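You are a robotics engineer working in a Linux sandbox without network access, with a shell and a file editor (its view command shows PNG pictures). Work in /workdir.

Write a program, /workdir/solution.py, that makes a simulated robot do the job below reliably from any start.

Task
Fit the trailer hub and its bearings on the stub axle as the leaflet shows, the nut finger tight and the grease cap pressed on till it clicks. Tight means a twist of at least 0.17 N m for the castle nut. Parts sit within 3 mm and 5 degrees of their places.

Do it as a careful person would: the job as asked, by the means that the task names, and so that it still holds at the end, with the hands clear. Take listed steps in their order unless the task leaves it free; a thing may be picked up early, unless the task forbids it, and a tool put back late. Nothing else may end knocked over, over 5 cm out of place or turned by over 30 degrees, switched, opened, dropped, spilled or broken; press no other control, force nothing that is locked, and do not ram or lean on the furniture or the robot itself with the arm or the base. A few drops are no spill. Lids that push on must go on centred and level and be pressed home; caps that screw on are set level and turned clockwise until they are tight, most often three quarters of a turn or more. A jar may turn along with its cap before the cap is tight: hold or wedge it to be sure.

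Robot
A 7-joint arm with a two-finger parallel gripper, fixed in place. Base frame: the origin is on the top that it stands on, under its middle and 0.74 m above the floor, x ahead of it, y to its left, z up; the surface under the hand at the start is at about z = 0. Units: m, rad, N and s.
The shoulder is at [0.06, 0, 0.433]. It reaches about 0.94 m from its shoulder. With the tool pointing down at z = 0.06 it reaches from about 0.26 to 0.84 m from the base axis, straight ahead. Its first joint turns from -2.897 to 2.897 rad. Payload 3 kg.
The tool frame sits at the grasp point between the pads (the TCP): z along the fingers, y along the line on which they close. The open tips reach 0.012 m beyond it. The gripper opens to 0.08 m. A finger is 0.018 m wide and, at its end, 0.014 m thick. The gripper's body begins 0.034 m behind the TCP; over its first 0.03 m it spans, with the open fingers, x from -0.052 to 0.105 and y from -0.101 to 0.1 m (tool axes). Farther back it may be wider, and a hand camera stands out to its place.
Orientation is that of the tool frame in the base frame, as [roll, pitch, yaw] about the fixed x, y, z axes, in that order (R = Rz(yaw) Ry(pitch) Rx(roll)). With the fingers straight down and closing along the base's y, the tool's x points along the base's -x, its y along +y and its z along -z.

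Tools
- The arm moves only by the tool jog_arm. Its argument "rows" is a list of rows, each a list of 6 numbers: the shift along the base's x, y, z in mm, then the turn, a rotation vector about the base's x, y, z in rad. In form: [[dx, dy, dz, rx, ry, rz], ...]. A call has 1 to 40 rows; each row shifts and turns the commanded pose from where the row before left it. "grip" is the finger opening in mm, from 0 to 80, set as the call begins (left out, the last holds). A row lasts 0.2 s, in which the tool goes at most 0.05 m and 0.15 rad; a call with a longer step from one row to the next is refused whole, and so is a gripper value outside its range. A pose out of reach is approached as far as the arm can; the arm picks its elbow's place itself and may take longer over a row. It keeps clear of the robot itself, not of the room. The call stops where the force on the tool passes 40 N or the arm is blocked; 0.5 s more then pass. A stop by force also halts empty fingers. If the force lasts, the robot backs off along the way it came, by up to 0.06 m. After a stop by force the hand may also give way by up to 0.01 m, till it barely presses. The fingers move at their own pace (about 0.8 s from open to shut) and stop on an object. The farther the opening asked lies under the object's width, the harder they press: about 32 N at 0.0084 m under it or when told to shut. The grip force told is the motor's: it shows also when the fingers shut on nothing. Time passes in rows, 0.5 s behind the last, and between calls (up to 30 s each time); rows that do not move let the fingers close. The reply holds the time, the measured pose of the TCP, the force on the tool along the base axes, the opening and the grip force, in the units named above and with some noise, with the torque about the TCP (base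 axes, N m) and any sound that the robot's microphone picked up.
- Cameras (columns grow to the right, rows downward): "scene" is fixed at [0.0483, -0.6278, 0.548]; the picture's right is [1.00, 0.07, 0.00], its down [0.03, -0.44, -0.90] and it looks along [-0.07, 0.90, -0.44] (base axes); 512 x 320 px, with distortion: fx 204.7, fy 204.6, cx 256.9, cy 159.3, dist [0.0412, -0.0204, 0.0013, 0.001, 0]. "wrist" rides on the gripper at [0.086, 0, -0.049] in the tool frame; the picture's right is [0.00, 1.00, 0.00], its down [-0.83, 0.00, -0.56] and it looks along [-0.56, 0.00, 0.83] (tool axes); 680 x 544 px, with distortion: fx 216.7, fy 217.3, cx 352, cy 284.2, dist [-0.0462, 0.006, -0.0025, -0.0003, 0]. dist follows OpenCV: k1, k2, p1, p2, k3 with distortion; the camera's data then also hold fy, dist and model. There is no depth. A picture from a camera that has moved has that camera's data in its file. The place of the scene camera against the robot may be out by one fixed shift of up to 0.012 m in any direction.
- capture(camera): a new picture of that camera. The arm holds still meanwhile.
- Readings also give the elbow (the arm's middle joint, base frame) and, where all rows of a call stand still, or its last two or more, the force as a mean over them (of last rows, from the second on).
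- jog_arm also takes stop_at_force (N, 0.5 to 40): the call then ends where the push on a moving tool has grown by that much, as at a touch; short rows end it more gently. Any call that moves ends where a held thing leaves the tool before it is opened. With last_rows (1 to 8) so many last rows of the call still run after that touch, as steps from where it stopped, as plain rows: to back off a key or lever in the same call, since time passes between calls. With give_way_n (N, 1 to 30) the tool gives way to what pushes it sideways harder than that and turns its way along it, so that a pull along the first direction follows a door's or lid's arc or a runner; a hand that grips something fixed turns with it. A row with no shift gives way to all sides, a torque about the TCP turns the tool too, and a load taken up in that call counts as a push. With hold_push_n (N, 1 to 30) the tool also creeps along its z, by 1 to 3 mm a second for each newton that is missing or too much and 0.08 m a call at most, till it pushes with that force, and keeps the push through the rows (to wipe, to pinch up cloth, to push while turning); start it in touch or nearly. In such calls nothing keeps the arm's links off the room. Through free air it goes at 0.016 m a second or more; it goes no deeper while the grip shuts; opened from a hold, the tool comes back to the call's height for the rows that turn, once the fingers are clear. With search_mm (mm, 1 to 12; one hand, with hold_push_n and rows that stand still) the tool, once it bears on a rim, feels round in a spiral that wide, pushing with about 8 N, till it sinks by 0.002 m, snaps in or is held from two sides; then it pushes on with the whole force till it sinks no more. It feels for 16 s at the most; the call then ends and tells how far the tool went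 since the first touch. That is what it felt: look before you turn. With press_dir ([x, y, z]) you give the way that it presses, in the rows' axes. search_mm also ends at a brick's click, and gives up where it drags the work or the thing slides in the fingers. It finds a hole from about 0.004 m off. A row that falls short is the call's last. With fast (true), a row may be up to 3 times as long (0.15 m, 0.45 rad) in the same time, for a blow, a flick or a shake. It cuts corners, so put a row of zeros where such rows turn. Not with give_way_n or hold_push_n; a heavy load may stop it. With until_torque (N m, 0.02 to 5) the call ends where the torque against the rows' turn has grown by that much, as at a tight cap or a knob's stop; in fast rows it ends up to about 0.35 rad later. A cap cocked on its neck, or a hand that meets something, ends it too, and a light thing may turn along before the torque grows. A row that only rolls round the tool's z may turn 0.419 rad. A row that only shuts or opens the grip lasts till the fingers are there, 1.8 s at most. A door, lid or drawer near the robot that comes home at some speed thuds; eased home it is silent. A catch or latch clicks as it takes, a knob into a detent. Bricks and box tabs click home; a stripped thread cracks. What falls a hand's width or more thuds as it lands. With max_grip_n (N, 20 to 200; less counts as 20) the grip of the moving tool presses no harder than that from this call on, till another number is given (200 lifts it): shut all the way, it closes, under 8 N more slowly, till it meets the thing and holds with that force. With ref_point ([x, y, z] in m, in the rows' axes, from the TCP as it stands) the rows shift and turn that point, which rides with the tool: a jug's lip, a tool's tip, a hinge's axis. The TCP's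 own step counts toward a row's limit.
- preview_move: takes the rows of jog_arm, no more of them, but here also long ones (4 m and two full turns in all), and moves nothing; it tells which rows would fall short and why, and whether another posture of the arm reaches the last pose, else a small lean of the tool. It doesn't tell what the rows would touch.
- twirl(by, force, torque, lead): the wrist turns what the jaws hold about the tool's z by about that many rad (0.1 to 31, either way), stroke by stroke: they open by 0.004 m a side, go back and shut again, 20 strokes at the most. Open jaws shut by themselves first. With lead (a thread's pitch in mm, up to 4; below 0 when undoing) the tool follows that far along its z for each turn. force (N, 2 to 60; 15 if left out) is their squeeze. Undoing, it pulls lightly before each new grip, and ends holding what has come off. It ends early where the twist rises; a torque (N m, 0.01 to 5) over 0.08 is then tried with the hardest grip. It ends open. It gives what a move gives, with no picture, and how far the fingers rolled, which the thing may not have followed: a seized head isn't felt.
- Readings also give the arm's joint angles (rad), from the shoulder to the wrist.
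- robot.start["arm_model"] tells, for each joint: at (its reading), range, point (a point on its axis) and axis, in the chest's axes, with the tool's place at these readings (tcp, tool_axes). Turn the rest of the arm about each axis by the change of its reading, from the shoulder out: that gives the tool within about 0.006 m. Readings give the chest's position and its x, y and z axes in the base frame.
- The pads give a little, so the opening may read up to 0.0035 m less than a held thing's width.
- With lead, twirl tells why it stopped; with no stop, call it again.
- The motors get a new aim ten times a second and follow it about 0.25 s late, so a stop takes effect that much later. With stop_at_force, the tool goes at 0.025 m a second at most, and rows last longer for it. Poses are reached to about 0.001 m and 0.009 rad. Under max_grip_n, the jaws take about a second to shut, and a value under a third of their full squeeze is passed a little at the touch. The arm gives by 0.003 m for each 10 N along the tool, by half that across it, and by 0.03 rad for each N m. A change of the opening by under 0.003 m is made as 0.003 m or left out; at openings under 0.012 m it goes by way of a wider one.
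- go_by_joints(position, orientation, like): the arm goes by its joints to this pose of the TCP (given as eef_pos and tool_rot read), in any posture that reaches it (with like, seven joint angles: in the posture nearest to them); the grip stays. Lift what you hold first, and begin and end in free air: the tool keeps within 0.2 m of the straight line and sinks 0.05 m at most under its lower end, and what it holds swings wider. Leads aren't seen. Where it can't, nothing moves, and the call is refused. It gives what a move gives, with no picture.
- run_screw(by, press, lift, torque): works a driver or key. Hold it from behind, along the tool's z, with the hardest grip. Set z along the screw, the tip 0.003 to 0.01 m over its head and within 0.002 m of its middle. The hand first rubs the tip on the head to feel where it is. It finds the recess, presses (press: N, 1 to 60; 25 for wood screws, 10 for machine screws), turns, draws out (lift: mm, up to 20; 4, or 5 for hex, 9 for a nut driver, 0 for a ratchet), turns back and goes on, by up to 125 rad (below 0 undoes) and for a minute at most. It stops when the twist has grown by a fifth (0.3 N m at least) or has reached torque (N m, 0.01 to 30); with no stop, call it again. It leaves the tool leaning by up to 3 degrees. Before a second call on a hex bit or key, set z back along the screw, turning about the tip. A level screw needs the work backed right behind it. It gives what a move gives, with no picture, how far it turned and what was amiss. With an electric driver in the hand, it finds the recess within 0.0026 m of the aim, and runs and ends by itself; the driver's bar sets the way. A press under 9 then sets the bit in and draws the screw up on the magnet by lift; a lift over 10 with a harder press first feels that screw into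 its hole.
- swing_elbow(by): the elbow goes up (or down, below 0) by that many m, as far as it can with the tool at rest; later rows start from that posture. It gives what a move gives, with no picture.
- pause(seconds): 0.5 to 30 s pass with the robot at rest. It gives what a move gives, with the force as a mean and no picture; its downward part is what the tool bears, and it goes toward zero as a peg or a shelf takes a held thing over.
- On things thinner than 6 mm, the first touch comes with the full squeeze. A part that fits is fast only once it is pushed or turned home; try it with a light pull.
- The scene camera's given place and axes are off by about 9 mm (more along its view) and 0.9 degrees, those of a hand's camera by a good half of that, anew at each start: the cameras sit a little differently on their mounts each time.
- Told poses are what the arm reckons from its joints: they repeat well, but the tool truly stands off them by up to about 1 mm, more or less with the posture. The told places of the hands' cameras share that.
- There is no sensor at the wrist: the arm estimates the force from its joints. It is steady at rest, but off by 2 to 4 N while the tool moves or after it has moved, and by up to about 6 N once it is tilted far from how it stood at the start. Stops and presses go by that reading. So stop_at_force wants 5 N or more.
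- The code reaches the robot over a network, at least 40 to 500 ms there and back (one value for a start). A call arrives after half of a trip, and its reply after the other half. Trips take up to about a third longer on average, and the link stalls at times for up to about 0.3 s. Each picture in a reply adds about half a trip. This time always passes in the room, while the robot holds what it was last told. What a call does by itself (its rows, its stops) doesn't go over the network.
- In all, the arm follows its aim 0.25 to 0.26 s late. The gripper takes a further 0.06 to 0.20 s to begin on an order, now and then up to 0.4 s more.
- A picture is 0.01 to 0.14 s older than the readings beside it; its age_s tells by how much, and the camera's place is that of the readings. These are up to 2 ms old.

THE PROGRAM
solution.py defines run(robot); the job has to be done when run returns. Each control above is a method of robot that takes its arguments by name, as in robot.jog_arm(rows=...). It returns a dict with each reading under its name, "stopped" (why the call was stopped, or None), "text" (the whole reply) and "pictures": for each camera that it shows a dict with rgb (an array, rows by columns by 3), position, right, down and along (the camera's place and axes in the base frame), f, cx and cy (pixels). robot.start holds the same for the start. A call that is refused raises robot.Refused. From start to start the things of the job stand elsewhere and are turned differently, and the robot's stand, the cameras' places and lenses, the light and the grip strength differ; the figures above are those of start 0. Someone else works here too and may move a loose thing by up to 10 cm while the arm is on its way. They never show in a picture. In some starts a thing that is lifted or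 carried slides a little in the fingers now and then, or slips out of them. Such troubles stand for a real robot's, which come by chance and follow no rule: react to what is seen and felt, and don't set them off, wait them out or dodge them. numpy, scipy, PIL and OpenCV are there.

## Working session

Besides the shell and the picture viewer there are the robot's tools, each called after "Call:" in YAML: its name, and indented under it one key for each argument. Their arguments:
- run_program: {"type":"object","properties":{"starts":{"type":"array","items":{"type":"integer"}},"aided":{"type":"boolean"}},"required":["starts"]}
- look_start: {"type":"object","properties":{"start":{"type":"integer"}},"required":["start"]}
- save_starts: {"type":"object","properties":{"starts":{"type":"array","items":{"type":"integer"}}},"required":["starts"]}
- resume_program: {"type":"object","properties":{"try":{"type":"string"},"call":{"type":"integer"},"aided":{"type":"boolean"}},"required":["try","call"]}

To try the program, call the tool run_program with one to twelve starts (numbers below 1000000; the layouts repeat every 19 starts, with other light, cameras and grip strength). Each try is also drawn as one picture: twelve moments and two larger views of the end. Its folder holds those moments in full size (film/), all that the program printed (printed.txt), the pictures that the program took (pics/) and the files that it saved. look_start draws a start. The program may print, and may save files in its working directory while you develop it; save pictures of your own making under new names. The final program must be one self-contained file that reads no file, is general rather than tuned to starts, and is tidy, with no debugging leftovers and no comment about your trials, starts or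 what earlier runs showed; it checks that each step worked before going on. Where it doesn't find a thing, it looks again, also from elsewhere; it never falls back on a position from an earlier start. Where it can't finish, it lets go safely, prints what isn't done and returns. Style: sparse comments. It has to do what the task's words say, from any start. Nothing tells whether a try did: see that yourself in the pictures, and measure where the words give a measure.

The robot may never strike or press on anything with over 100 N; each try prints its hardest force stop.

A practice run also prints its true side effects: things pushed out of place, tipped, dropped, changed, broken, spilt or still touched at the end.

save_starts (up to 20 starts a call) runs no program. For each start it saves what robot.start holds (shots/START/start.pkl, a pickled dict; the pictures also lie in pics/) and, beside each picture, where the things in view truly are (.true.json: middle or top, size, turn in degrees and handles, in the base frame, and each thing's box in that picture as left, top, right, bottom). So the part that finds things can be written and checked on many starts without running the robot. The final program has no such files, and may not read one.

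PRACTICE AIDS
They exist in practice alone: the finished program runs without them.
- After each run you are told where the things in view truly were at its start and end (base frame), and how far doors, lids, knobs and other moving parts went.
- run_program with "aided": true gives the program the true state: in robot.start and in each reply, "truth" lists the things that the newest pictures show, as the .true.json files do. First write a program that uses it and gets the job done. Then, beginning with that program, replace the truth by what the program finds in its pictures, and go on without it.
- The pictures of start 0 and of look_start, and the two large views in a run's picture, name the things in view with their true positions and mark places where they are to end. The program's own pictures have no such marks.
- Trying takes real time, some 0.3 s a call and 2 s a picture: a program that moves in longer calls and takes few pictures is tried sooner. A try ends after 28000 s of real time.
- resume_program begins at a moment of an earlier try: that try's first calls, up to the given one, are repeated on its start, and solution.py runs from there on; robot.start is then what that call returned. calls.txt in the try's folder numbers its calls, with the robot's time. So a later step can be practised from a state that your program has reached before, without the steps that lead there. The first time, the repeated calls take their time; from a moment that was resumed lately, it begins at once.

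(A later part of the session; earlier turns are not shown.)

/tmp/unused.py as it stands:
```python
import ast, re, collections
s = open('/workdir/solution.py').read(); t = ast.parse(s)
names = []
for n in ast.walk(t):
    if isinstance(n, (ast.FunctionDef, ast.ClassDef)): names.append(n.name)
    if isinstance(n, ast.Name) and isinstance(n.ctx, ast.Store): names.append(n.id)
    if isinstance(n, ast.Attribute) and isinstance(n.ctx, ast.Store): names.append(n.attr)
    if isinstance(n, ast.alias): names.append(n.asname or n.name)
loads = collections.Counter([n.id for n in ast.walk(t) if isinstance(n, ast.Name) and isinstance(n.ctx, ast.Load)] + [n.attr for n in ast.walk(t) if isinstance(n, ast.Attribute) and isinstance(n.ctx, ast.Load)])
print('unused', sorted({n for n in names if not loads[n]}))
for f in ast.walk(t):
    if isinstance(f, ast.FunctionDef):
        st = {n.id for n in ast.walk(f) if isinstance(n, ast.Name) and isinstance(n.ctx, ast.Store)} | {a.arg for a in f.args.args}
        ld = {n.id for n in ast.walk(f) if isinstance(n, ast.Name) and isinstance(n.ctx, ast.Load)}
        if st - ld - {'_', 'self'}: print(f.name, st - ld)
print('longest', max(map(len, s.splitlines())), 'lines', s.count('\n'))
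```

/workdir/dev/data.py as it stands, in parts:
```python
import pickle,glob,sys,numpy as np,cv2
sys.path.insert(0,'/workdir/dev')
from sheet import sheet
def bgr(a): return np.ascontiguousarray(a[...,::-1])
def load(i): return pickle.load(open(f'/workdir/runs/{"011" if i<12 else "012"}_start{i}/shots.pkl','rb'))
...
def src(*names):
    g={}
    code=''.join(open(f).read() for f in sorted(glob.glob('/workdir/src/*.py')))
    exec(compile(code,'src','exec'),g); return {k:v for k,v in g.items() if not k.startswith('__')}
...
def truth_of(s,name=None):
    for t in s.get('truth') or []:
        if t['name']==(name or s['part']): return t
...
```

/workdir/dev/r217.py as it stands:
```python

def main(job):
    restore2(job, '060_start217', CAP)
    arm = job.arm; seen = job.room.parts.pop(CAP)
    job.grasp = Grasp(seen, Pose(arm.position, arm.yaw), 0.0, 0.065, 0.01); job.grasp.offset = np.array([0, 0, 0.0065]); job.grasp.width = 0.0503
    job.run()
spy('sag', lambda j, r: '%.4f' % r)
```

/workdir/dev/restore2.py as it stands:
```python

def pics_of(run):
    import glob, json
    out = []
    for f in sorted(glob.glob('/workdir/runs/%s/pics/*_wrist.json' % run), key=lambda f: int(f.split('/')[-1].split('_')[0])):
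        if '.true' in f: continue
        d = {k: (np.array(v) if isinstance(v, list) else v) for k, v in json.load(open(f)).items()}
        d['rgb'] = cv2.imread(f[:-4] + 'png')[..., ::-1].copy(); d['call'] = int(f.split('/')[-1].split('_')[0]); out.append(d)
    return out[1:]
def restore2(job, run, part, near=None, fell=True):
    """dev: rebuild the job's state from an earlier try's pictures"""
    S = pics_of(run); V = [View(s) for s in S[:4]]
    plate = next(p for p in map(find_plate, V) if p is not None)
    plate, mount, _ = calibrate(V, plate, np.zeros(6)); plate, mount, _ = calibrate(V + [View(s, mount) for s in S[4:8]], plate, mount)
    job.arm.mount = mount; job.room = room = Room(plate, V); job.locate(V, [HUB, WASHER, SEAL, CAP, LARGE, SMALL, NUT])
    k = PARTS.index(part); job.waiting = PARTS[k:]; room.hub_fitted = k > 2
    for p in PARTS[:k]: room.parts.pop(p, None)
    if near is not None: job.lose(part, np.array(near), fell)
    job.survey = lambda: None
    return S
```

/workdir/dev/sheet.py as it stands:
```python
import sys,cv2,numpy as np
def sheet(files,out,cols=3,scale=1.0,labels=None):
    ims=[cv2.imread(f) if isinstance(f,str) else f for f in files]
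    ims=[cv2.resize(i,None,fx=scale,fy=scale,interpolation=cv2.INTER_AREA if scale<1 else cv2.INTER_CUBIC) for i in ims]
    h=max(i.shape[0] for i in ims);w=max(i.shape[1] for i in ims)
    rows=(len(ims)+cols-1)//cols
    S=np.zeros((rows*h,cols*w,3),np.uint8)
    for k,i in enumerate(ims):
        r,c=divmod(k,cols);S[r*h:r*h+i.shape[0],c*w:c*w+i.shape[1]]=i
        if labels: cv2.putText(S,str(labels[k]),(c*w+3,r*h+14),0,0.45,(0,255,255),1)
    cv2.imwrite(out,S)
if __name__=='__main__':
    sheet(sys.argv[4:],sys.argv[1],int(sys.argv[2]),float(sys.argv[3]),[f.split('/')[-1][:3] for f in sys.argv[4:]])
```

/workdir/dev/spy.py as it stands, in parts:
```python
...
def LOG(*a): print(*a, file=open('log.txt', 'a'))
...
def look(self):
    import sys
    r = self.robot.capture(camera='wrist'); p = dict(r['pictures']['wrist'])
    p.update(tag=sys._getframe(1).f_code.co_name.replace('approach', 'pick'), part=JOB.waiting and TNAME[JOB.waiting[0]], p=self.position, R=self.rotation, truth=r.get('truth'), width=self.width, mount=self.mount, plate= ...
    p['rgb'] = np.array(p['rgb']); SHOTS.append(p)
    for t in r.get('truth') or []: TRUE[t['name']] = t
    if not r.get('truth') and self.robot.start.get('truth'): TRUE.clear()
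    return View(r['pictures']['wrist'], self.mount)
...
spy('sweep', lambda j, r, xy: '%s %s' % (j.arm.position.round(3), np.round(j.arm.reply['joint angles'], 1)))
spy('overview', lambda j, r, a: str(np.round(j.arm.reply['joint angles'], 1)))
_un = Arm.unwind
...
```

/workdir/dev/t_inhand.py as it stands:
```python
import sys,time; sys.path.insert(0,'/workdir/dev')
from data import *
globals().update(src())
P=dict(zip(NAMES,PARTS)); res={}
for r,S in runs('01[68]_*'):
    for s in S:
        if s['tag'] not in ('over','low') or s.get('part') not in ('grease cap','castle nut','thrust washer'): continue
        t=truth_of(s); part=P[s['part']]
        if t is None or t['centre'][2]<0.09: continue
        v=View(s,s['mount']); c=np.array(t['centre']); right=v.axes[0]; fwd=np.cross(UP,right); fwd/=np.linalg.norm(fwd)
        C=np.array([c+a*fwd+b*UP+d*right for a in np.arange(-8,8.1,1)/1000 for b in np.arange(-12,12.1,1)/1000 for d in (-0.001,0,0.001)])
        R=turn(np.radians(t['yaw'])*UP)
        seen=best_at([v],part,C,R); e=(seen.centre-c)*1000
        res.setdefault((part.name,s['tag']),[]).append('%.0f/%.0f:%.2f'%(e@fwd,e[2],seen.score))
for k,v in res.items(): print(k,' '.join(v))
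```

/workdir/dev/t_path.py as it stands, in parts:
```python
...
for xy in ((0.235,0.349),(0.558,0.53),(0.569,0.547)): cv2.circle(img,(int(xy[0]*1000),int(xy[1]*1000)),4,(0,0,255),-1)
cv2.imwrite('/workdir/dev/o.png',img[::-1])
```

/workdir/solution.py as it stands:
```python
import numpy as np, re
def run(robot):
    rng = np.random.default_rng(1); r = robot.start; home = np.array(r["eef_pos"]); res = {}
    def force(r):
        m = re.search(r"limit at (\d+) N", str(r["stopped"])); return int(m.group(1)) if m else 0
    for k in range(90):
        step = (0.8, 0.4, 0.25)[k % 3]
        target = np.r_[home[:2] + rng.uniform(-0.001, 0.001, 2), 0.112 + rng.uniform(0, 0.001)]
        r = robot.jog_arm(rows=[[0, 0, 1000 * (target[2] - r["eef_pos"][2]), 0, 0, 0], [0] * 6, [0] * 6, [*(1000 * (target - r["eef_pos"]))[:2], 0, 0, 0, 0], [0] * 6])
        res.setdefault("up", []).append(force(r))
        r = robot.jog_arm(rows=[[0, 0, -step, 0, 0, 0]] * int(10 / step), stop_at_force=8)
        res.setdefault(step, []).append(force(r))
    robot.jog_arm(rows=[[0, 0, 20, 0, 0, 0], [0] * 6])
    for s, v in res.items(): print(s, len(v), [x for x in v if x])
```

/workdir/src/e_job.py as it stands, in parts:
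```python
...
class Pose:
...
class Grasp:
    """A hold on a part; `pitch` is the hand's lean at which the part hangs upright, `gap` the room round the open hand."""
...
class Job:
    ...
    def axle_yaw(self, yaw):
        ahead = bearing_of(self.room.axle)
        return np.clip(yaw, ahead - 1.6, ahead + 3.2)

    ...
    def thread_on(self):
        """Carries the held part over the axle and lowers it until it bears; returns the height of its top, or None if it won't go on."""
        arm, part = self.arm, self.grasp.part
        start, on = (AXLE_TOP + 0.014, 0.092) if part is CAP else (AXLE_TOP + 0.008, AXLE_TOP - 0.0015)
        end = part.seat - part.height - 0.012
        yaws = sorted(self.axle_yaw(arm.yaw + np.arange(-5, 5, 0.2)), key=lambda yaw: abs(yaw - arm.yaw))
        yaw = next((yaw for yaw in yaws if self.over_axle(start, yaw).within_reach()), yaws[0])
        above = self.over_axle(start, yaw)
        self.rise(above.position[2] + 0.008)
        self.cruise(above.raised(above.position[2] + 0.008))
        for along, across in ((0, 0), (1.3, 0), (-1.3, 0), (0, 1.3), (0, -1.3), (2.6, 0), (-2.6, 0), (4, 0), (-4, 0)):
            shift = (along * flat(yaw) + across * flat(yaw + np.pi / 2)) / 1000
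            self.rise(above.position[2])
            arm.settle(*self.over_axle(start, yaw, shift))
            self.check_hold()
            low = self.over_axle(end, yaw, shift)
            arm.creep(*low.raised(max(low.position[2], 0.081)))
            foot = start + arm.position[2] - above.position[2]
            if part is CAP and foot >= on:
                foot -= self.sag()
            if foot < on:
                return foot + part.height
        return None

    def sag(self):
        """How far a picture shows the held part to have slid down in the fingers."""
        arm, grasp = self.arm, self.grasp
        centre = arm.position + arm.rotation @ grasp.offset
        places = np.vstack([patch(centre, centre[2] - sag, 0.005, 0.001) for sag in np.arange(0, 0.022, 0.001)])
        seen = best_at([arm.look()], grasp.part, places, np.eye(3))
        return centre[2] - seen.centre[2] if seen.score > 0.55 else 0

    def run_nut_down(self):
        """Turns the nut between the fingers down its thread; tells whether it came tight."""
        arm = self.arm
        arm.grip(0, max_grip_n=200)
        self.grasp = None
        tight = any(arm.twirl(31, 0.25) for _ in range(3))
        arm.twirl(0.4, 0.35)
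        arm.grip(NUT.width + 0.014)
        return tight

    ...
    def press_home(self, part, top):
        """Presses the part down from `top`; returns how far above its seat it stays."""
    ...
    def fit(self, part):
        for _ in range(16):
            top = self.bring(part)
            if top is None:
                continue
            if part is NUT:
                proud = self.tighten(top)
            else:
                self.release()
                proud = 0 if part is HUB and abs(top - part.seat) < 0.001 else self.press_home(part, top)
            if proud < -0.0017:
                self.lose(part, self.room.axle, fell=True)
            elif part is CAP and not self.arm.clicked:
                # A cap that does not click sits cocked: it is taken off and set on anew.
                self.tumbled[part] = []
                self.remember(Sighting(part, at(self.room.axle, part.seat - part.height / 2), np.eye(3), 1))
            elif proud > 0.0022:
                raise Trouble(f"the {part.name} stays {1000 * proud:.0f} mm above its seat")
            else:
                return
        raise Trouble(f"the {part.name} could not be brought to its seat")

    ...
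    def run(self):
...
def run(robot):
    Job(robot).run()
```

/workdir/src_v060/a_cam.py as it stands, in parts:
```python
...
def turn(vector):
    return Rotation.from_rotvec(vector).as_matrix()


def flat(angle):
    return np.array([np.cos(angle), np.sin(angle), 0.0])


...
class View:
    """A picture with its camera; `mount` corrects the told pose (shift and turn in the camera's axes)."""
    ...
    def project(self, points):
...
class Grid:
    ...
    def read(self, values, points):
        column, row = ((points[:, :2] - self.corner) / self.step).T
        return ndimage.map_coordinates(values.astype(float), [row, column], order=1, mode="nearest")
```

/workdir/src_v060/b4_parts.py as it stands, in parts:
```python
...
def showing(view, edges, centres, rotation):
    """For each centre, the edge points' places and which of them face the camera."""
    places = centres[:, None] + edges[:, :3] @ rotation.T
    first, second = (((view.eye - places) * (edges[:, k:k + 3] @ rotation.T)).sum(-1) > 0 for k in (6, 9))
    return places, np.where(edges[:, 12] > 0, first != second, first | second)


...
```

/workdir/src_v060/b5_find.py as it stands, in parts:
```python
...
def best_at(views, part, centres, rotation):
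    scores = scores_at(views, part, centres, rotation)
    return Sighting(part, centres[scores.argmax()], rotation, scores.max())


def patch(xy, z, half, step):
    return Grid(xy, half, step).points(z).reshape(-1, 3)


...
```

```bash
cd /workdir; python - <<'E'
import glob,re
for f in sorted(glob.glob('/workdir/runs/0[3-6]*/log.txt')):
    L=open(f).read().split('\n'); d=f[:-8]
    for i,l in enumerate(L):
        if 'press_home hub' in l:
            j=max(k for k in range(i) if 'thread_on foot' in L[k] or 'pick hub' in L[k]); t0,t1=float(L[j].split()[0]),float(l.split()[0])
            T=[float(x.split()[1]) for x in open(d+'/calls.txt') if x[0].isdigit()]
            T=[t for t in T if t0-0.6<=t<=t1+0.6]
            print(d.split('/')[-1],L[j].split()[-1] if 'force' not in L[j] else L[j][:30],l.split()[-1],[round(b-a,1) for a,b in zip(T,T[1:])])
E
sed -i "s/('grease cap','castle nut','thrust washer')/('trailer hub',)/; s/if t is None or t\['centre'\]\[2\]<0.09/if t is None/; s/s\['tag'\] not in ('over','low')/s['tag'] not in ('over','low','placed')/" dev/t_inhand.py; python dev/t_inhand.py
```

```text
031_start62 264 thread_on foot 0.0348 forc 0.1 [1.4, 1.2, 1.5, 1.5, 1.0, 1.1, 1.2, 3.8, 1.5, 2.9, 1.3, 1.0, 0.7]
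031_start63 280 thread_on foot 0.0341 forc -0.2 [1.4, 1.2, 1.1, 1.6, 1.0, 1.0, 1.3, 1.0, 1.1, 4.0, 1.0, 2.9, 1.2, 1.0, 0.7]
031_start64 238 thread_on foot 0.0348 forc 0.4 [1.4, 1.2, 0.9, 1.0, 1.2, 4.2, 0.9, 2.4, 1.2, 0.9]
031_start65 322 thread_on foot 0.0347 forc -0.3 [1.5, 1.3, 1.0, 1.1, 1.3, 3.8, 1.0, 3.2, 1.3, 1.1]
031_start66 299 thread_on foot 0.0348 forc 0.1 [1.5, 1.3, 1.2, 1.1, 1.3, 1.1, 1.1, 4.3, 1.1, 1.6, 1.3, 1.1]
031_start67 238 thread_on foot 0.0346 forc 0.1 [1.5, 1.2, 1.0, 1.5, 1.0, 1.1, 1.0, 1.0, 3.5, 1.0, 1.7, 1.1, 1.0, 0.6]
031_start68 213 pick hub width 0.0518 forc -6.5 [2.1, 1.9, 1.1, 1.8, 1.0, 1.0, 1.0, 1.1, 1.0, 1.0, 8.6, 8.6, 8.7, 1.4, 1.0]
031_start68 405 thread_on foot 0.0350 forc -0.2 [1.4, 1.2, 1.0, 1.6, 1.2, 4.1, 1.1, 2.8, 1.3, 1.0, 0.8]
031_start69 259 thread_on foot 0.0344 forc 0.4 [1.6, 1.4, 1.1, 1.8, 1.1, 1.2, 1.4, 1.2, 1.2, 4.1, 1.1, 3.1, 1.4, 1.1, 0.8]
031_start70 416 thread_on foot 0.0348 forc 0.2 [1.5, 1.2, 1.0, 0.9, 1.3, 1.0, 1.0, 3.9, 0.9, 3.2, 1.2, 0.9]
031_start71 244 thread_on foot 0.0350 forc 0.1 [1.6, 1.3, 1.2, 1.6, 1.2, 3.8, 1.1, 1.7, 1.2, 1.1]
032_start72 367 thread_on foot 0.0351 forc 0.4 [1.5, 1.4, 1.1, 1.2, 1.3, 1.1, 4.0, 1.4, 1.1]
032_start73 270 thread_on foot 0.0345 forc 0.2 [1.6, 1.6, 1.4, 1.2, 1.3, 1.2, 1.2, 4.0, 1.4, 1.2]
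032_start74 246 thread_on foot 0.0343 forc 0.0 [1.5, 1.2, 1.0, 1.1, 1.2, 1.0, 1.1, 4.2, 1.2, 1.0]
032_start75 267 thread_on foot 0.0346 forc -0.1 [1.5, 1.5, 1.2, 1.1, 1.1, 1.3, 4.1, 1.3, 1.1]
032_start76 279 thread_on foot 0.0348 forc 0.0 [1.3, 1.2, 1.1, 1.4, 1.2, 4.2, 1.2, 0.9]
032_start77 258 thread_on foot 0.0352 forc -0.1 [1.6, 1.3, 1.6, 1.1, 1.2, 1.3, 1.1, 1.1, 4.1, 1.3, 1.2]
032_start78 272 thread_on foot 0.0348 forc 0.4 [1.6, 1.5, 1.2, 1.8, 1.2, 1.5, 3.9, 1.3, 3.5, 1.4, 1.2]
032_start79 308 thread_on foot 0.0419 forc 0.3 [1.5, 1.3, 1.3, 1.1, 1.1, 1.0, 1.1, 5.4, 1.3, 1.1, 0.8]
032_start80 251 thread_on foot 0.0420 forc 0.2 [1.5, 1.2, 1.1, 1.6, 1.1, 5.5, 1.3, 1.1]
032_start81 273 thread_on foot 0.0330 forc 0.3 [1.6, 1.3, 1.6, 1.2, 1.3, 1.2, 3.7, 1.3, 1.2]
032_start83 270 thread_on foot 0.0353 forc -0.3 [1.8, 1.4, 1.2, 1.1, 1.4, 4.5, 1.4, 1.2]
032_start84 249 thread_on foot 0.0341 forc 0.3 [1.4, 1.4, 0.9, 1.0, 1.2, 0.9, 4.0, 1.2, 1.0]
036_start90 0.0375 0.3 [1.5, 1.3, 1.6, 1.1, 1.3, 2.0, 1.1, 1.2, 4.5, 1.3, 1.1]
037_start100 0.0431 0.5 [1.5, 1.3, 1.9, 1.1, 1.2, 1.0, 1.2, 1.1, 1.1, 6.1, 1.3, 1.1]
037_start101 295 pick hub width 0.052 force 0.1 [2.8, 3.4, 1.5, 1.1, 1.3, 1.2, 1.4, 1.1, 1.1, 8.8, 8.7, 7.8, 1.7, 1.1]
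037_start99 230 pick hub width 0.0522 forc -7.7 [3.3, 1.4, 2.2, 1.1, 1.3, 1.0, 1.3, 1.0, 1.0, 1.1, 8.6, 8.7, 8.6, 0.8, 1.6, 1.0]
041_start104 0.0404 0.0 [1.4, 1.1, 1.5, 1.4, 1.0, 0.9, 1.0, 5.1, 1.1, 1.0, 0.4]
041_start109 0.0415 0.2 [1.4, 1.2, 1.2, 1.0, 1.0, 0.9, 1.0, 1.0, 5.4, 1.2, 1.0]
042_start117 0.0422 0.0 [1.5, 1.3, 1.6, 1.1, 1.1, 1.3, 1.2, 5.9, 0.8, 1.3, 1.1, 0.7]
044_start121 0.0395 0.2 [1.5, 1.2, 1.0, 1.6, 1.0, 1.0, 1.1, 5.0, 1.2, 1.0, 0.6]
044_start124 0.0381 0.0 [1.6, 1.4, 1.3, 1.8, 1.2, 1.3, 4.5, 1.4, 1.3]
046_start136 0.0420 0.4 [1.7, 1.4, 1.7, 1.2, 1.3, 1.2, 5.9, 1.4, 1.2, 0.8]
057_start145 0.0380 0.0 [1.7, 1.5, 1.5, 1.3, 1.4, 1.3, 4.9, 1.5, 1.3]
('hub', 'over') -2/-0:0.55 0/-1:0.68 0/0:1.06 1/-0:0.70 0/0:0.66 -1/1:0.81 1/1:0.75 1/1:0.81 0/-1:1.06 0/0:1.08 -1/-0:0.69 1/0:0.85 -0/1:0.92 1/0:0.81 0/0:0.95
('hub', 'placed') 0/-1:1.34 1/0:1.13 0/0:1.26 1/-0:1.16 0/0:1.16 -1/-1:0.99 0/0:1.18 1/-0:1.04 0/-1:1.27 0/-1:1.30 1/0:1.08 0/0:1.21 -0/-0:1.13 1/-1:1.23 -2/-6:0.64
```

```bash
cd /workdir && python - <<'E'
p='src/e_job.py'; s=open(p).read()
s=s.replace('''            if part is CAP and foot >= on:
''','''            if part in (HUB, CAP) and foot + part.height > part.seat + 0.0018:
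''')
s=s.replace('''grasp.part, places, np.eye(3))
        return centre[2] - seen.centre[2] if seen.score > 0.55 else 0''','''grasp.part, places, turn(arm.yaw * UP))
        return centre[2] - seen.centre[2] if seen.score > 0.65 else 0''')
s=s.replace("abs(top - part.seat) < 0.001 else","abs(top - part.seat) < 0.0022 else")
open(p,'w').write(s)
E
grep -q "spy('sag'" dev/spy.py || sed -i "s/^spy('overview'/spy('sag', lambda j, r: '%.4f' % r)\nspy('overview'/" dev/spy.py
cat > dev/r212.py <<'E'

def main(job):
    restore2(job, '060_start212', HUB)
    arm = job.arm; seen = job.room.parts.pop(HUB)
    LOG(arm.position, arm.yaw, arm.lean, arm.width)
    heading, lean = arm.yaw, arm.lean; pitch = lean @ flat(heading - np.pi / 2)
    job.grasp = Grasp(seen, Pose(arm.position, arm.yaw, arm.lean), pitch, 0.066, 0.01); job.grasp.width = arm.width
    job.waiting = [HUB]
    job.run()
E
cat src/*.py dev/spy.py dev/restore2.py dev/r212.py > solution.py
```

```text
(no output)
```

Call:
resume_program:
  try: "060_start212"
  call: 103
  aided: true

```text
start 212: the program ran to its end; ended at 338 s after 21 calls; force stops 1, the hardest at 54 N; side effects: none; picture: runs/074_start212/film.png
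truly, at the start (base frame, m): hub oil seal middle [0.527, -0.042, 0.005], turned 29.0 degrees; large taper bearing middle [0.596, -0.175, 0.008], turned -54.0 degrees; trailer hub middle [0.176, -0.186, 0.03], turned 116.0 degrees; small taper bearing middle [0.459, -0.324, 0.007], turned 56.0 degrees; thrust washer middle [0.548, -0.25, 0.018], turned 180.0 degrees; castle nut middle [0.454, -0.216, 0.008], turned -142.0 degrees; grease cap middle [0.469, -0.135, 0.018], turned 132.0 degrees
truly, at the end (base frame, m): trailer hub middle [0.35, -0.185, 0.065], turned 115.0 degrees; small taper bearing middle [0.459, -0.324, 0.007], turned 56.0 degrees; thrust washer middle [0.548, -0.25, 0.018], turned 180.0 degrees; castle nut middle [0.454, -0.216, 0.008], turned -142.0 degrees; grease cap middle [0.469, -0.135, 0.018], turned 132.0 degrees; hub leaflet middle [0.309, -0.478, 0.133], turned 176.0 degrees
Done: the hub is fitted, the nut is tight and the cap is on.
```

```bash
cd /workdir && cut -c1-170 runs/074_start212/log.txt
```

```text
[ 0.182  -0.1898  0.0508] -1.1186710398859663 [ 0.23682686  0.11437823 -0.        ] 0.0519
316 sag 0.0000
316 thread_on foot 0.0424
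  ! 332.8 stopped in row 26: the force on the tool passed its limit at 54 N (the readings are from after the stop); the  [ 0.352 -0.184  0.107] 0.0344
336 press_home hub proud 0.0
```

```bash
cd /workdir && python - <<'E'
import sys; sys.path.insert(0,'/workdir/dev')
from data import *
globals().update(src())
S=pickle.load(open('runs/074_start212/shots.pkl','rb')); s=S[-1]; t=truth_of(s,'trailer hub'); print(s['tag'],s['p'],t, s['mount'])
v=View(s,s['mount']); c=np.array(t['centre'])
for yaw in np.radians([t['yaw'],np.degrees(-1.1187),0]):
    out=[]
    for dz in np.arange(-0.004,0.0121,0.002):
        b=best_at([v],HUB,patch(c,c[2]+dz,0.005,0.001),turn(yaw*UP)); out.append('%.2f'%b.score)
    print(round(np.degrees(yaw)),out)
img=bgr(s['rgb']).copy(); img=cv2.resize(img,None,fx=2,fy=2,interpolation=cv2.INTER_CUBIC)
pl,seen=showing(v,HUB.edges,c[None],turn(np.radians(t['yaw'])*UP))
for u in v.project(pl)[0][seen[0]]: cv2.circle(img,(int(2*u[0]),int(2*u[1])),2,(0,0,255),-1)
cv2.imwrite('dev/o.png',img[300:1000,300:1100])
E
```

```text
sag [ 0.3547 -0.1885  0.0932] {'name': 'trailer hub', 'centre': [0.352, -0.183, 0.073], 'size': [0.12, 0.12, 0.06], 'yaw': 115.0, 'tilt': 1, 'foot_top_z': [0.041, 0.104]} [ 0.00397643  0.00014358  0.00135004  0.00795746 -0.00366731 -0.00213709]
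115 ['0.67', '0.90', '0.87', '0.67', '0.46', '0.34', '0.29', '0.22', '0.24']
-64 ['0.65', '0.90', '0.91', '0.64', '0.47', '0.33', '0.28', '0.21', '0.25']
0 ['0.58', '0.80', '0.73', '0.59', '0.44', '0.36', '0.28', '0.33', '0.29']
```

View /workdir/dev/o.png

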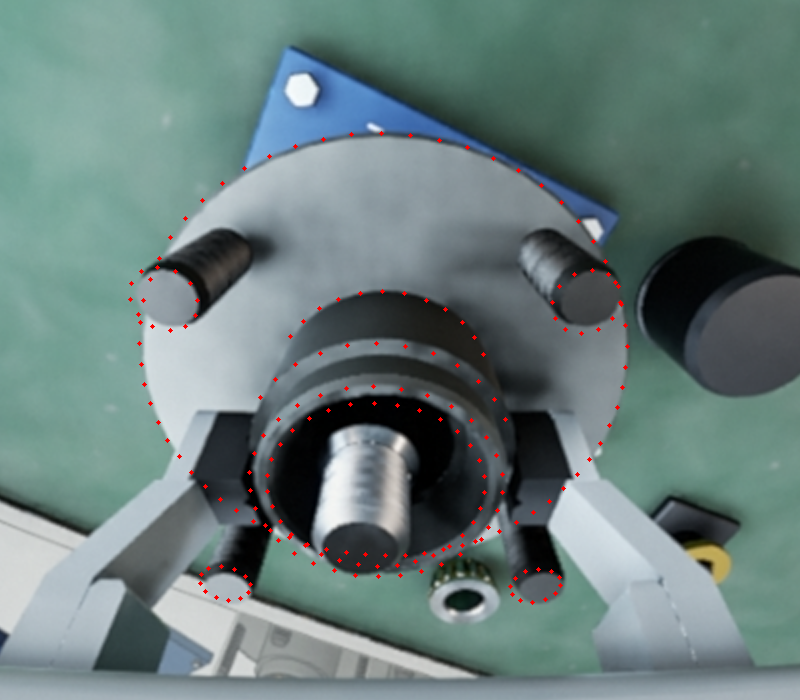

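```bash
cd /workdir && python - <<'E'
p='src/e_job.py'; s=open(p).read()
old=s[s.index("        start, on = (AXLE_TOP + 0.014"):s.index("        yaws = sorted(self.axle_yaw(arm.yaw + np.arange(-5")]
s=s.replace(old,'''        start, on = (AXLE_TOP + 0.014, 0.092) if part is CAP else (AXLE_TOP + 0.008, AXLE_TOP - 0.0015)
        end = part.seat - part.height - 0.012
''')
old=s[s.index("            foot = start + arm.position[2] - above.position[2]\n"):s.index("    def run_nut_down(self):")]
s=s.replace(old,'''            top = start + part.height + arm.position[2] - above.position[2]
            if part is CAP:
                top = self.checked_top(part, top)
            if top < on + part.height:
                return top
        return None

    def checked_top(self, part, felt):
        """The height of the part's top on the axle; if it was `felt` too high, a picture tells whether it has slid lower."""
        if felt < part.seat + 0.002:
            return felt
        tops = np.arange(felt, part.seat - 0.002, -0.001)
        places = np.vstack([patch(self.room.axle, top - part.height / 2, 0.005, 0.001) for top in tops])
        seen = best_at([self.arm.look()], part, places, turn(self.arm.yaw * UP))
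        return seen.top if seen.score > 0.65 else felt

''')
old=s[s.index("                proud = 0 if part is HUB"):s.index("            if proud < -0.0017:\n                self.lose")]
s=s.replace(old,'''                seated = part is HUB and abs(self.checked_top(part, top) - part.seat) < 0.0022
                proud = 0 if seated else self.press_home(part, top)
''')
open(p,'w').write(s)
E
sed -i "s/^spy('sag'.*/spy('checked_top', lambda j, r, part, felt: '%.4f -> %.4f' % (felt, r) if r != felt or felt > part.seat + 0.002 else None)/" dev/spy.py; sed -i "/^spy('sag'/d" dev/r217*.py; cat src/*.py dev/spy.py dev/restore2.py dev/r212.py > solution.py
```

```text
(no output)
```

Call:
resume_program:
  try: "060_start212"
  call: 103
  aided: true

```text
start 212: the program ran to its end; ended at 318 s after 11 calls; force stops 0; side effects: none; picture: runs/075_start212/film.png
truly, at the start (base frame, m): hub oil seal middle [0.527, -0.042, 0.005], turned 29.0 degrees; large taper bearing middle [0.596, -0.175, 0.008], turned -54.0 degrees; trailer hub middle [0.176, -0.186, 0.03], turned 116.0 degrees; small taper bearing middle [0.459, -0.324, 0.007], turned 56.0 degrees; thrust washer middle [0.548, -0.25, 0.018], turned 180.0 degrees; castle nut middle [0.454, -0.216, 0.008], turned -142.0 degrees; grease cap middle [0.469, -0.135, 0.018], turned 132.0 degrees
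truly, at the end (base frame, m): trailer hub middle [0.351, -0.185, 0.065], turned 116.0 degrees; small taper bearing middle [0.459, -0.324, 0.007], turned 56.0 degrees; thrust washer middle [0.548, -0.25, 0.018], turned 180.0 degrees; castle nut middle [0.454, -0.216, 0.008], turned -142.0 degrees; grease cap middle [0.469, -0.135, 0.018], turned 132.0 degrees; hub leaflet middle [0.309, -0.478, 0.133], turned 176.0 degrees
Done: the hub is fitted, the nut is tight and the cap is on.
```

```bash
cd /workdir && cut -c1-170 runs/075_start212/log.txt; cat src/*.py dev/spy.py dev/restore2.py dev/r217.py > solution.py
```

```text
[ 0.182  -0.1898  0.0508] -1.1186710398859663 [ 0.23682686  0.11437823 -0.        ] 0.0519
313 thread_on foot 0.0487
315 checked_top 0.1087 -> 0.0947
```

Call:
resume_program:
  try: "060_start217"
  call: 342
  aided: true

```text
start 217: the program ran to its end; ended at 1088 s after 23 calls; force stops 0; side effects: none; picture: runs/076_start217/film.png
truly, at the start (base frame, m): hub oil seal middle [0.685, 0.333, 0.005], turned -144.0 degrees; large taper bearing middle [0.461, 0.283, 0.008], turned 19.0 degrees; trailer hub middle [0.311, -0.015, 0.03], turned -153.0 degrees; small taper bearing middle [0.655, 0.128, 0.007], turned 73.0 degrees; thrust washer middle [0.67, 0.246, 0.018], turned -135.0 degrees; castle nut middle [0.431, 0.055, 0.008], turned -34.0 degrees; grease cap middle [0.36, 0.237, 0.018], turned -171.0 degrees; hub leaflet middle [0.742, -0.039, 0.133], turned -135.0 degrees
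truly, at the end (base frame, m): trailer hub middle [0.484, 0.152, 0.065], turned -151.0 degrees; grease cap middle [0.484, 0.152, 0.105], turned -170.0 degrees; hub leaflet middle [0.742, -0.039, 0.133], turned -135.0 degrees
Done: the hub is fitted, the nut is tight and the cap is on.
```

```bash
cd /workdir && cut -c1-170 runs/076_start217/log.txt; rm -rf src_v077; cp -r src src_v077; cat src/*.py > solution.py; python /tmp/unused.py; python -c "import solution"; sed -n '/    def fit(self/,/def let_go/p' solution.py
```

```text
   creep thread_on False [ 0.4  0.5 21.4] 0.1209 [2.9, 2.6, 5.0]
1059 checked_top 0.1324 -> 0.1244
1059 thread_on foot 0.0884
  ~ 1082.8 snap
1086 press_home grease cap proud 0.1
unused ['_', '__init__', '__iter__']
longest 145 lines 1318
    def fit(self, part):
        for _ in range(16):
            top = self.bring(part)
            if top is None:
                continue
            if part is NUT:
                proud = self.tighten(top)
            else:
                self.release()
                seated = part is HUB and abs(self.checked_top(part, top) - part.seat) < 0.0022
                proud = 0 if seated else self.press_home(part, top)
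            if proud < -0.0017:
                self.lose(part, self.room.axle, fell=True)
            elif part is CAP and not self.arm.clicked:
                # A cap that does not click sits cocked: it is taken off and set on anew.
                self.tumbled[part] = []
                self.remember(Sighting(part, at(self.room.axle, part.seat - part.height / 2), np.eye(3), 1))
            elif proud > 0.0022:
                raise Trouble(f"the {part.name} stays {1000 * proud:.0f} mm above its seat")
            else:
                return
        raise Trouble(f"the {part.name} could not be brought to its seat")

    def let_go(self):
```

Call:
run_program:
  starts: [224,225,226,227,228,229,230,231,232,233,234,235]
  aided: false

```text
start 224: the program ran to its end; ended at 622 s after 225 calls; force stops 0; side effects: none; picture: runs/077_start224/film.png
truly, at the start (base frame, m): hub oil seal middle [0.437, -0.207, 0.005], turned 104.0 degrees; large taper bearing middle [0.524, -0.199, 0.008], turned -119.0 degrees; trailer hub middle [0.058, -0.304, 0.03], turned -165.0 degrees; small taper bearing middle [0.617, -0.276, 0.007], turned 176.0 degrees; thrust washer middle [0.498, -0.3, 0.018], turned 180.0 degrees; castle nut middle [0.452, -0.339, 0.008], turned 105.0 degrees; grease cap middle [0.36, -0.379, 0.018], turned -103.0 degrees; hub leaflet middle [0.319, -0.577, 0.133], turned 179.0 degrees
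truly, at the end (base frame, m): trailer hub middle [0.299, -0.235, 0.065], turned -165.0 degrees; grease cap middle [0.299, -0.235, 0.105], turned -102.0 degrees; hub leaflet middle [0.319, -0.577, 0.133], turned 179.0 degrees
Done: the hub is fitted, the nut is tight and the cap is on.

start 225: the program ran to its end; ended at 910 s after 327 calls; force stops 0; side effects: none; picture: runs/077_start225/film.png
truly, at the start (base frame, m): hub oil seal middle [0.687, 0.128, 0.005], turned 117.0 degrees; large taper bearing middle [0.704, 0.329, 0.008], turned -176.0 degrees; trailer hub middle [0.294, -0.007, 0.03], turned -20.0 degrees; small taper bearing middle [0.586, 0.285, 0.007], turned 33.0 degrees; thrust washer middle [0.635, 0.211, 0.018], turned -135.0 degrees; castle nut middle [0.559, 0.207, 0.008], turned -171.0 degrees; grease cap middle [0.488, -0.008, 0.018], turned 84.0 degrees
truly, at the end (base frame, m): trailer hub middle [0.449, 0.117, 0.065], turned -20.0 degrees; grease cap middle [0.449, 0.117, 0.105], turned 85.0 degrees; hub leaflet middle [0.649, -0.144, 0.133], turned -132.0 degrees
Done: the hub is fitted, the nut is tight and the cap is on.

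start 226: the program ran to its end; ended at 728 s after 246 calls; force stops 0; side effects: none; picture: runs/077_start226/film.png
truly, at the start (base frame, m): hub oil seal middle [0.603, 0.345, 0.005], turned -141.0 degrees; large taper bearing middle [0.448, 0.336, 0.008], turned -10.0 degrees; trailer hub middle [0.335, 0.093, 0.03], turned -121.0 degrees; small taper bearing middle [0.565, 0.037, 0.007], turned -72.0 degrees; thrust washer middle [0.706, 0.281, 0.018], turned -135.0 degrees; castle nut middle [0.442, 0.444, 0.008], turned -113.0 degrees; grease cap middle [0.638, 0.109, 0.018], turned 11.0 degrees
truly, at the end (base frame, m): trailer hub middle [0.52, 0.187, 0.065], turned -121.0 degrees; grease cap middle [0.52, 0.187, 0.105], turned 12.0 degrees; hub leaflet middle [0.78, -0.032, 0.133], turned -135.0 degrees
Done: the hub is fitted, the nut is tight and the cap is on.

start 227: the program ran to its end; ended at 659 s after 251 calls; force stops 0; side effects: none; picture: runs/077_start227/film.png
truly, at the start (base frame, m): hub oil seal middle [0.478, -0.056, 0.005], turned 128.0 degrees; large taper bearing middle [0.689, -0.376, 0.008], turned -50.0 degrees; trailer hub middle [0.24, -0.14, 0.03], turned 93.0 degrees; small taper bearing middle [0.646, -0.174, 0.007], turned -128.0 degrees; thrust washer middle [0.648, -0.3, 0.018], turned 180.0 degrees; castle nut middle [0.355, -0.116, 0.008], turned 148.0 degrees; grease cap middle [0.241, -0.276, 0.018], turned 1.0 degrees; hub leaflet middle [0.442, -0.549, 0.133], turned -179.0 degrees
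truly, at the end (base frame, m): trailer hub middle [0.45, -0.235, 0.065], turned 97.0 degrees; grease cap middle [0.45, -0.235, 0.105], turned 4.0 degrees; hub leaflet middle [0.442, -0.549, 0.133], turned -179.0 degrees
Done: the hub is fitted, the nut is tight and the cap is on.

start 228: the program ran to its end; ended at 744 s after 279 calls; force stops 0; side effects: none; picture: runs/077_start228/film.png
truly, at the start (base frame, m): hub oil seal middle [0.353, 0.057, 0.005], turned 88.0 degrees; large taper bearing middle [0.541, 0.377, 0.008], turned -127.0 degrees; trailer hub middle [0.313, -0.081, 0.03], turned 121.0 degrees; small taper bearing middle [0.585, 0.269, 0.007], turned -119.0 degrees; thrust washer middle [0.635, 0.211, 0.018], turned -135.0 degrees; castle nut middle [0.442, 0.253, 0.008], turned 60.0 degrees; grease cap middle [0.705, 0.323, 0.018], turned -92.0 degrees
truly, at the end (base frame, m): trailer hub middle [0.449, 0.117, 0.065], turned 122.0 degrees; grease cap middle [0.449, 0.117, 0.105], turned -94.0 degrees; hub leaflet middle [0.693, -0.012, 0.133], turned -131.0 degrees
Done: the hub is fitted, the nut is tight and the cap is on.

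start 229: the program ran to its end; ended at 809 s after 306 calls; force stops 1, the hardest at 40 N; side effects: none; picture: runs/077_start229/film.png
truly, at the start (base frame, m): hub oil seal middle [0.585, 0.483, 0.005], turned -87.0 degrees; large taper bearing middle [0.566, 0.326, 0.008], turned 165.0 degrees; trailer hub middle [0.439, 0.038, 0.03], turned -153.0 degrees; small taper bearing middle [0.616, 0.265, 0.007], turned -81.0 degrees; thrust washer middle [0.706, 0.281, 0.018], turned -135.0 degrees; castle nut middle [0.813, 0.266, 0.008], turned -23.0 degrees; grease cap middle [0.639, 0.076, 0.018], turned -5.0 degrees
truly, at the end (base frame, m): trailer hub middle [0.519, 0.187, 0.065], turned -149.0 degrees; grease cap middle [0.519, 0.187, 0.105], turned 5.0 degrees; hub leaflet middle [0.793, -0.009, 0.133], turned -138.0 degrees
Done: the hub is fitted, the nut is tight and the cap is on.

start 230: the program ran to its end; ended at 648 s after 226 calls; force stops 0; side effects: none; picture: runs/077_start230/film.png
truly, at the start (base frame, m): hub oil seal middle [0.773, 0.267, 0.005], turned -64.0 degrees; large taper bearing middle [0.464, 0.41, 0.008], turned -132.0 degrees; trailer hub middle [0.375, 0.122, 0.03], turned -67.0 degrees; small taper bearing middle [0.69, 0.223, 0.007], turned 137.0 degrees; thrust washer middle [0.706, 0.352, 0.018], turned -135.0 degrees; castle nut middle [0.553, 0.095, 0.008], turned -63.0 degrees; grease cap middle [0.605, 0.427, 0.018], turned 80.0 degrees; hub leaflet middle [0.675, -0.015, 0.133], turned -135.0 degrees
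truly, at the end (base frame, m): trailer hub middle [0.52, 0.257, 0.065], turned -67.0 degrees; grease cap middle [0.52, 0.257, 0.105], turned 80.0 degrees; hub leaflet middle [0.675, -0.015, 0.133], turned -135.0 degrees
Done: the hub is fitted, the nut is tight and the cap is on.

start 231: the program ran to its end; ended at 804 s after 306 calls; force stops 2, the hardest at 65 N; side effects: none; picture: runs/077_start231/film.png
truly, at the start (base frame, m): hub oil seal middle [0.527, -0.042, 0.005], turned 29.0 degrees; large taper bearing middle [0.596, -0.175, 0.008], turned -54.0 degrees; trailer hub middle [0.176, -0.186, 0.03], turned 116.0 degrees; small taper bearing middle [0.459, -0.324, 0.007], turned 56.0 degrees; thrust washer middle [0.548, -0.25, 0.018], turned 180.0 degrees; castle nut middle [0.454, -0.216, 0.008], turned -142.0 degrees; grease cap middle [0.469, -0.135, 0.018], turned 132.0 degrees; hub leaflet middle [0.309, -0.478, 0.133], turned 176.0 degrees
truly, at the end (base frame, m): trailer hub middle [0.351, -0.185, 0.065], turned 116.0 degrees; grease cap middle [0.351, -0.185, 0.106], turned 132.0 degrees; hub leaflet middle [0.309, -0.478, 0.133], turned 176.0 degrees
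Done: the hub is fitted, the nut is tight and the cap is on.

start 232: the program ran to its end; ended at 615 s after 229 calls; force stops 0; side effects: none; picture: runs/077_start232/film.png
truly, at the start (base frame, m): hub oil seal middle [0.386, -0.047, 0.005], turned -132.0 degrees; large taper bearing middle [0.546, 0.001, 0.008], turned -116.0 degrees; trailer hub middle [0.231, -0.213, 0.03], turned -130.0 degrees; small taper bearing middle [0.381, -0.309, 0.007], turned 23.0 degrees; thrust washer middle [0.548, -0.25, 0.018], turned 180.0 degrees; castle nut middle [0.508, -0.201, 0.008], turned 67.0 degrees; grease cap middle [0.489, -0.321, 0.018], turned 0.0 degrees; hub leaflet middle [0.258, -0.514, 0.133], turned -178.0 degrees
truly, at the end (base frame, m): trailer hub middle [0.35, -0.184, 0.065], turned -131.0 degrees; grease cap middle [0.35, -0.184, 0.105], turned 0.0 degrees; hub leaflet middle [0.258, -0.514, 0.133], turned -178.0 degrees
Done: the hub is fitted, the nut is tight and the cap is on.

start 233: the program ran to its end; ended at 674 s after 222 calls; force stops 0; side effects: none; picture: runs/077_start233/film.png
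truly, at the start (base frame, m): hub oil seal middle [0.415, 0.355, 0.005], turned 108.0 degrees; large taper bearing middle [0.634, 0.252, 0.008], turned 124.0 degrees; trailer hub middle [0.254, -0.073, 0.03], turned -108.0 degrees; small taper bearing middle [0.384, 0.238, 0.007], turned -163.0 degrees; thrust washer middle [0.6, 0.175, 0.018], turned -135.0 degrees; castle nut middle [0.443, -0.03, 0.008], turned -67.0 degrees; grease cap middle [0.52, 0.126, 0.018], turned 150.0 degrees; hub leaflet middle [0.598, -0.133, 0.133], turned -149.0 degrees
truly, at the end (base frame, m): trailer hub middle [0.414, 0.081, 0.065], turned -109.0 degrees; grease cap middle [0.414, 0.081, 0.105], turned 146.0 degrees; hub leaflet middle [0.598, -0.133, 0.133], turned -149.0 degrees
Done: the hub is fitted, the nut is tight and the cap is on.

start 234: the program ran to its end; ended at 745 s after 308 calls; force stops 0; side effects: none; picture: runs/077_start234/film.png
truly, at the start (base frame, m): hub oil seal middle [0.121, 0.547, 0.005], turned 43.0 degrees; large taper bearing middle [0.392, 0.505, 0.008], turned 22.0 degrees; trailer hub middle [0.337, 0.185, 0.03], turned 99.0 degrees; small taper bearing middle [0.215, 0.54, 0.007], turned -124.0 degrees; thrust washer middle [0.3, 0.548, 0.018], turned -90.0 degrees; castle nut middle [0.065, 0.397, 0.008], turned -76.0 degrees; grease cap middle [0.327, 0.315, 0.018], turned -110.0 degrees; hub leaflet middle [0.572, 0.373, 0.133], turned -88.0 degrees
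truly, at the end (base frame, m): trailer hub middle [0.235, 0.35, 0.065], turned 99.0 degrees; grease cap middle [0.235, 0.35, 0.105], turned -107.0 degrees; hub leaflet middle [0.572, 0.373, 0.133], turned -88.0 degrees
Done: the hub is fitted, the nut is tight and the cap is on.

start 235: the program ran to its end; ended at 668 s after 246 calls; force stops 0; side effects: none; picture: runs/077_start235/film.png
truly, at the start (base frame, m): hub oil seal middle [0.329, 0.14, 0.005], turned 109.0 degrees; large taper bearing middle [0.305, 0.331, 0.008], turned -121.0 degrees; trailer hub middle [0.349, 0.68, 0.03], turned -98.0 degrees; small taper bearing middle [0.189, 0.299, 0.007], turned 50.0 degrees; thrust washer middle [0.25, 0.252, 0.018], turned 90.0 degrees; castle nut middle [0.351, 0.205, 0.008], turned 58.0 degrees; grease cap middle [0.399, 0.32, 0.018], turned 121.0 degrees
truly, at the end (base frame, m): trailer hub middle [0.315, 0.45, 0.065], turned -99.0 degrees; grease cap middle [0.315, 0.45, 0.105], turned 121.0 degrees; hub leaflet middle [-0.004, 0.485, 0.133], turned 90.0 degrees
Done: the hub is fitted, the nut is tight and the cap is on.
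```

```bash
cd /workdir; cmp solution.py runs/077_start235/solution.py && echo "solution.py is the tested file"; grep -c "open(\|pickle\|truth" solution.py; python - <<'E'
import glob,json,numpy as np,cv2
for d in sorted(glob.glob('/workdir/runs/077_start*')):
    C=[l.split() for l in open(d+'/calls.txt') if l[0].isdigit()]
    P=[json.load(open(f)) for f in sorted(glob.glob(d+'/pics/*_wrist.json'),key=lambda f:int(f.split('/')[-1].split('_')[0]))][1:]
    caps=[c for c in C if c[3]=='capture']; assert len(P)==len(caps),(len(P),len(caps))
    out=[];k=8
    while k<len(caps):
        n=[int(c[0]) for c in caps[k:k+4]]
        if len(n)==4 and np.diff(n).tolist()==[2,2,2] and float(caps[k+3][1])-float(caps[k][1])>9:
            before=[c for c in C if int(caps[k-1][0])<int(c[0])<n[0]]
            out.append('SEARCH@%.0f(%d calls, %.0fs after last look)'%(float(caps[k][1]),len(before),float(caps[k][1])-float(caps[k-1][1]))); k+=4
        else: k+=1
    print(d[-3:],len(caps),'twirls',sum(c[3]=='twirl' for c in C),' '.join(out))
tiles=[]
for d in sorted(glob.glob('/workdir/runs/077_start*')):
    im=cv2.imread(d+'/film.png')[600:1000,710:1210]; im=cv2.resize(im,(375,300),interpolation=cv2.INTER_AREA)
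    cv2.putText(im,d[-3:],(5,22),0,0.7,(255,255,255),2); tiles.append(im)
cv2.imwrite('/workdir/dev/o.png',np.vstack([np.hstack(tiles[i:i+4]) for i in (0,4,8)]))
E
```

```text
solution.py is the tested file
0
224 22 twirls 4 
225 41 twirls 4 SEARCH@189(12 calls, 33s after last look) SEARCH@243(11 calls, 27s after last look) SEARCH@371(5 calls, 10s after last look)
226 28 twirls 4 SEARCH@293(5 calls, 11s after last look)
227 29 twirls 4 SEARCH@272(5 calls, 11s after last look)
228 28 twirls 4 SEARCH@452(17 calls, 42s after last look)
229 43 twirls 4 SEARCH@279(20 calls, 45s after last look) SEARCH@306(3 calls, 18s after last look) SEARCH@350(3 calls, 34s after last look) SEARCH@520(15 calls, 37s after last look)
230 22 twirls 4 
231 28 twirls 4 SEARCH@411(17 calls, 38s after last look)
232 22 twirls 4 
233 22 twirls 4 
234 28 twirls 4 SEARCH@452(63 calls, 93s after last look)
235 28 twirls 4 SEARCH@152(5 calls, 11s after last look)
```

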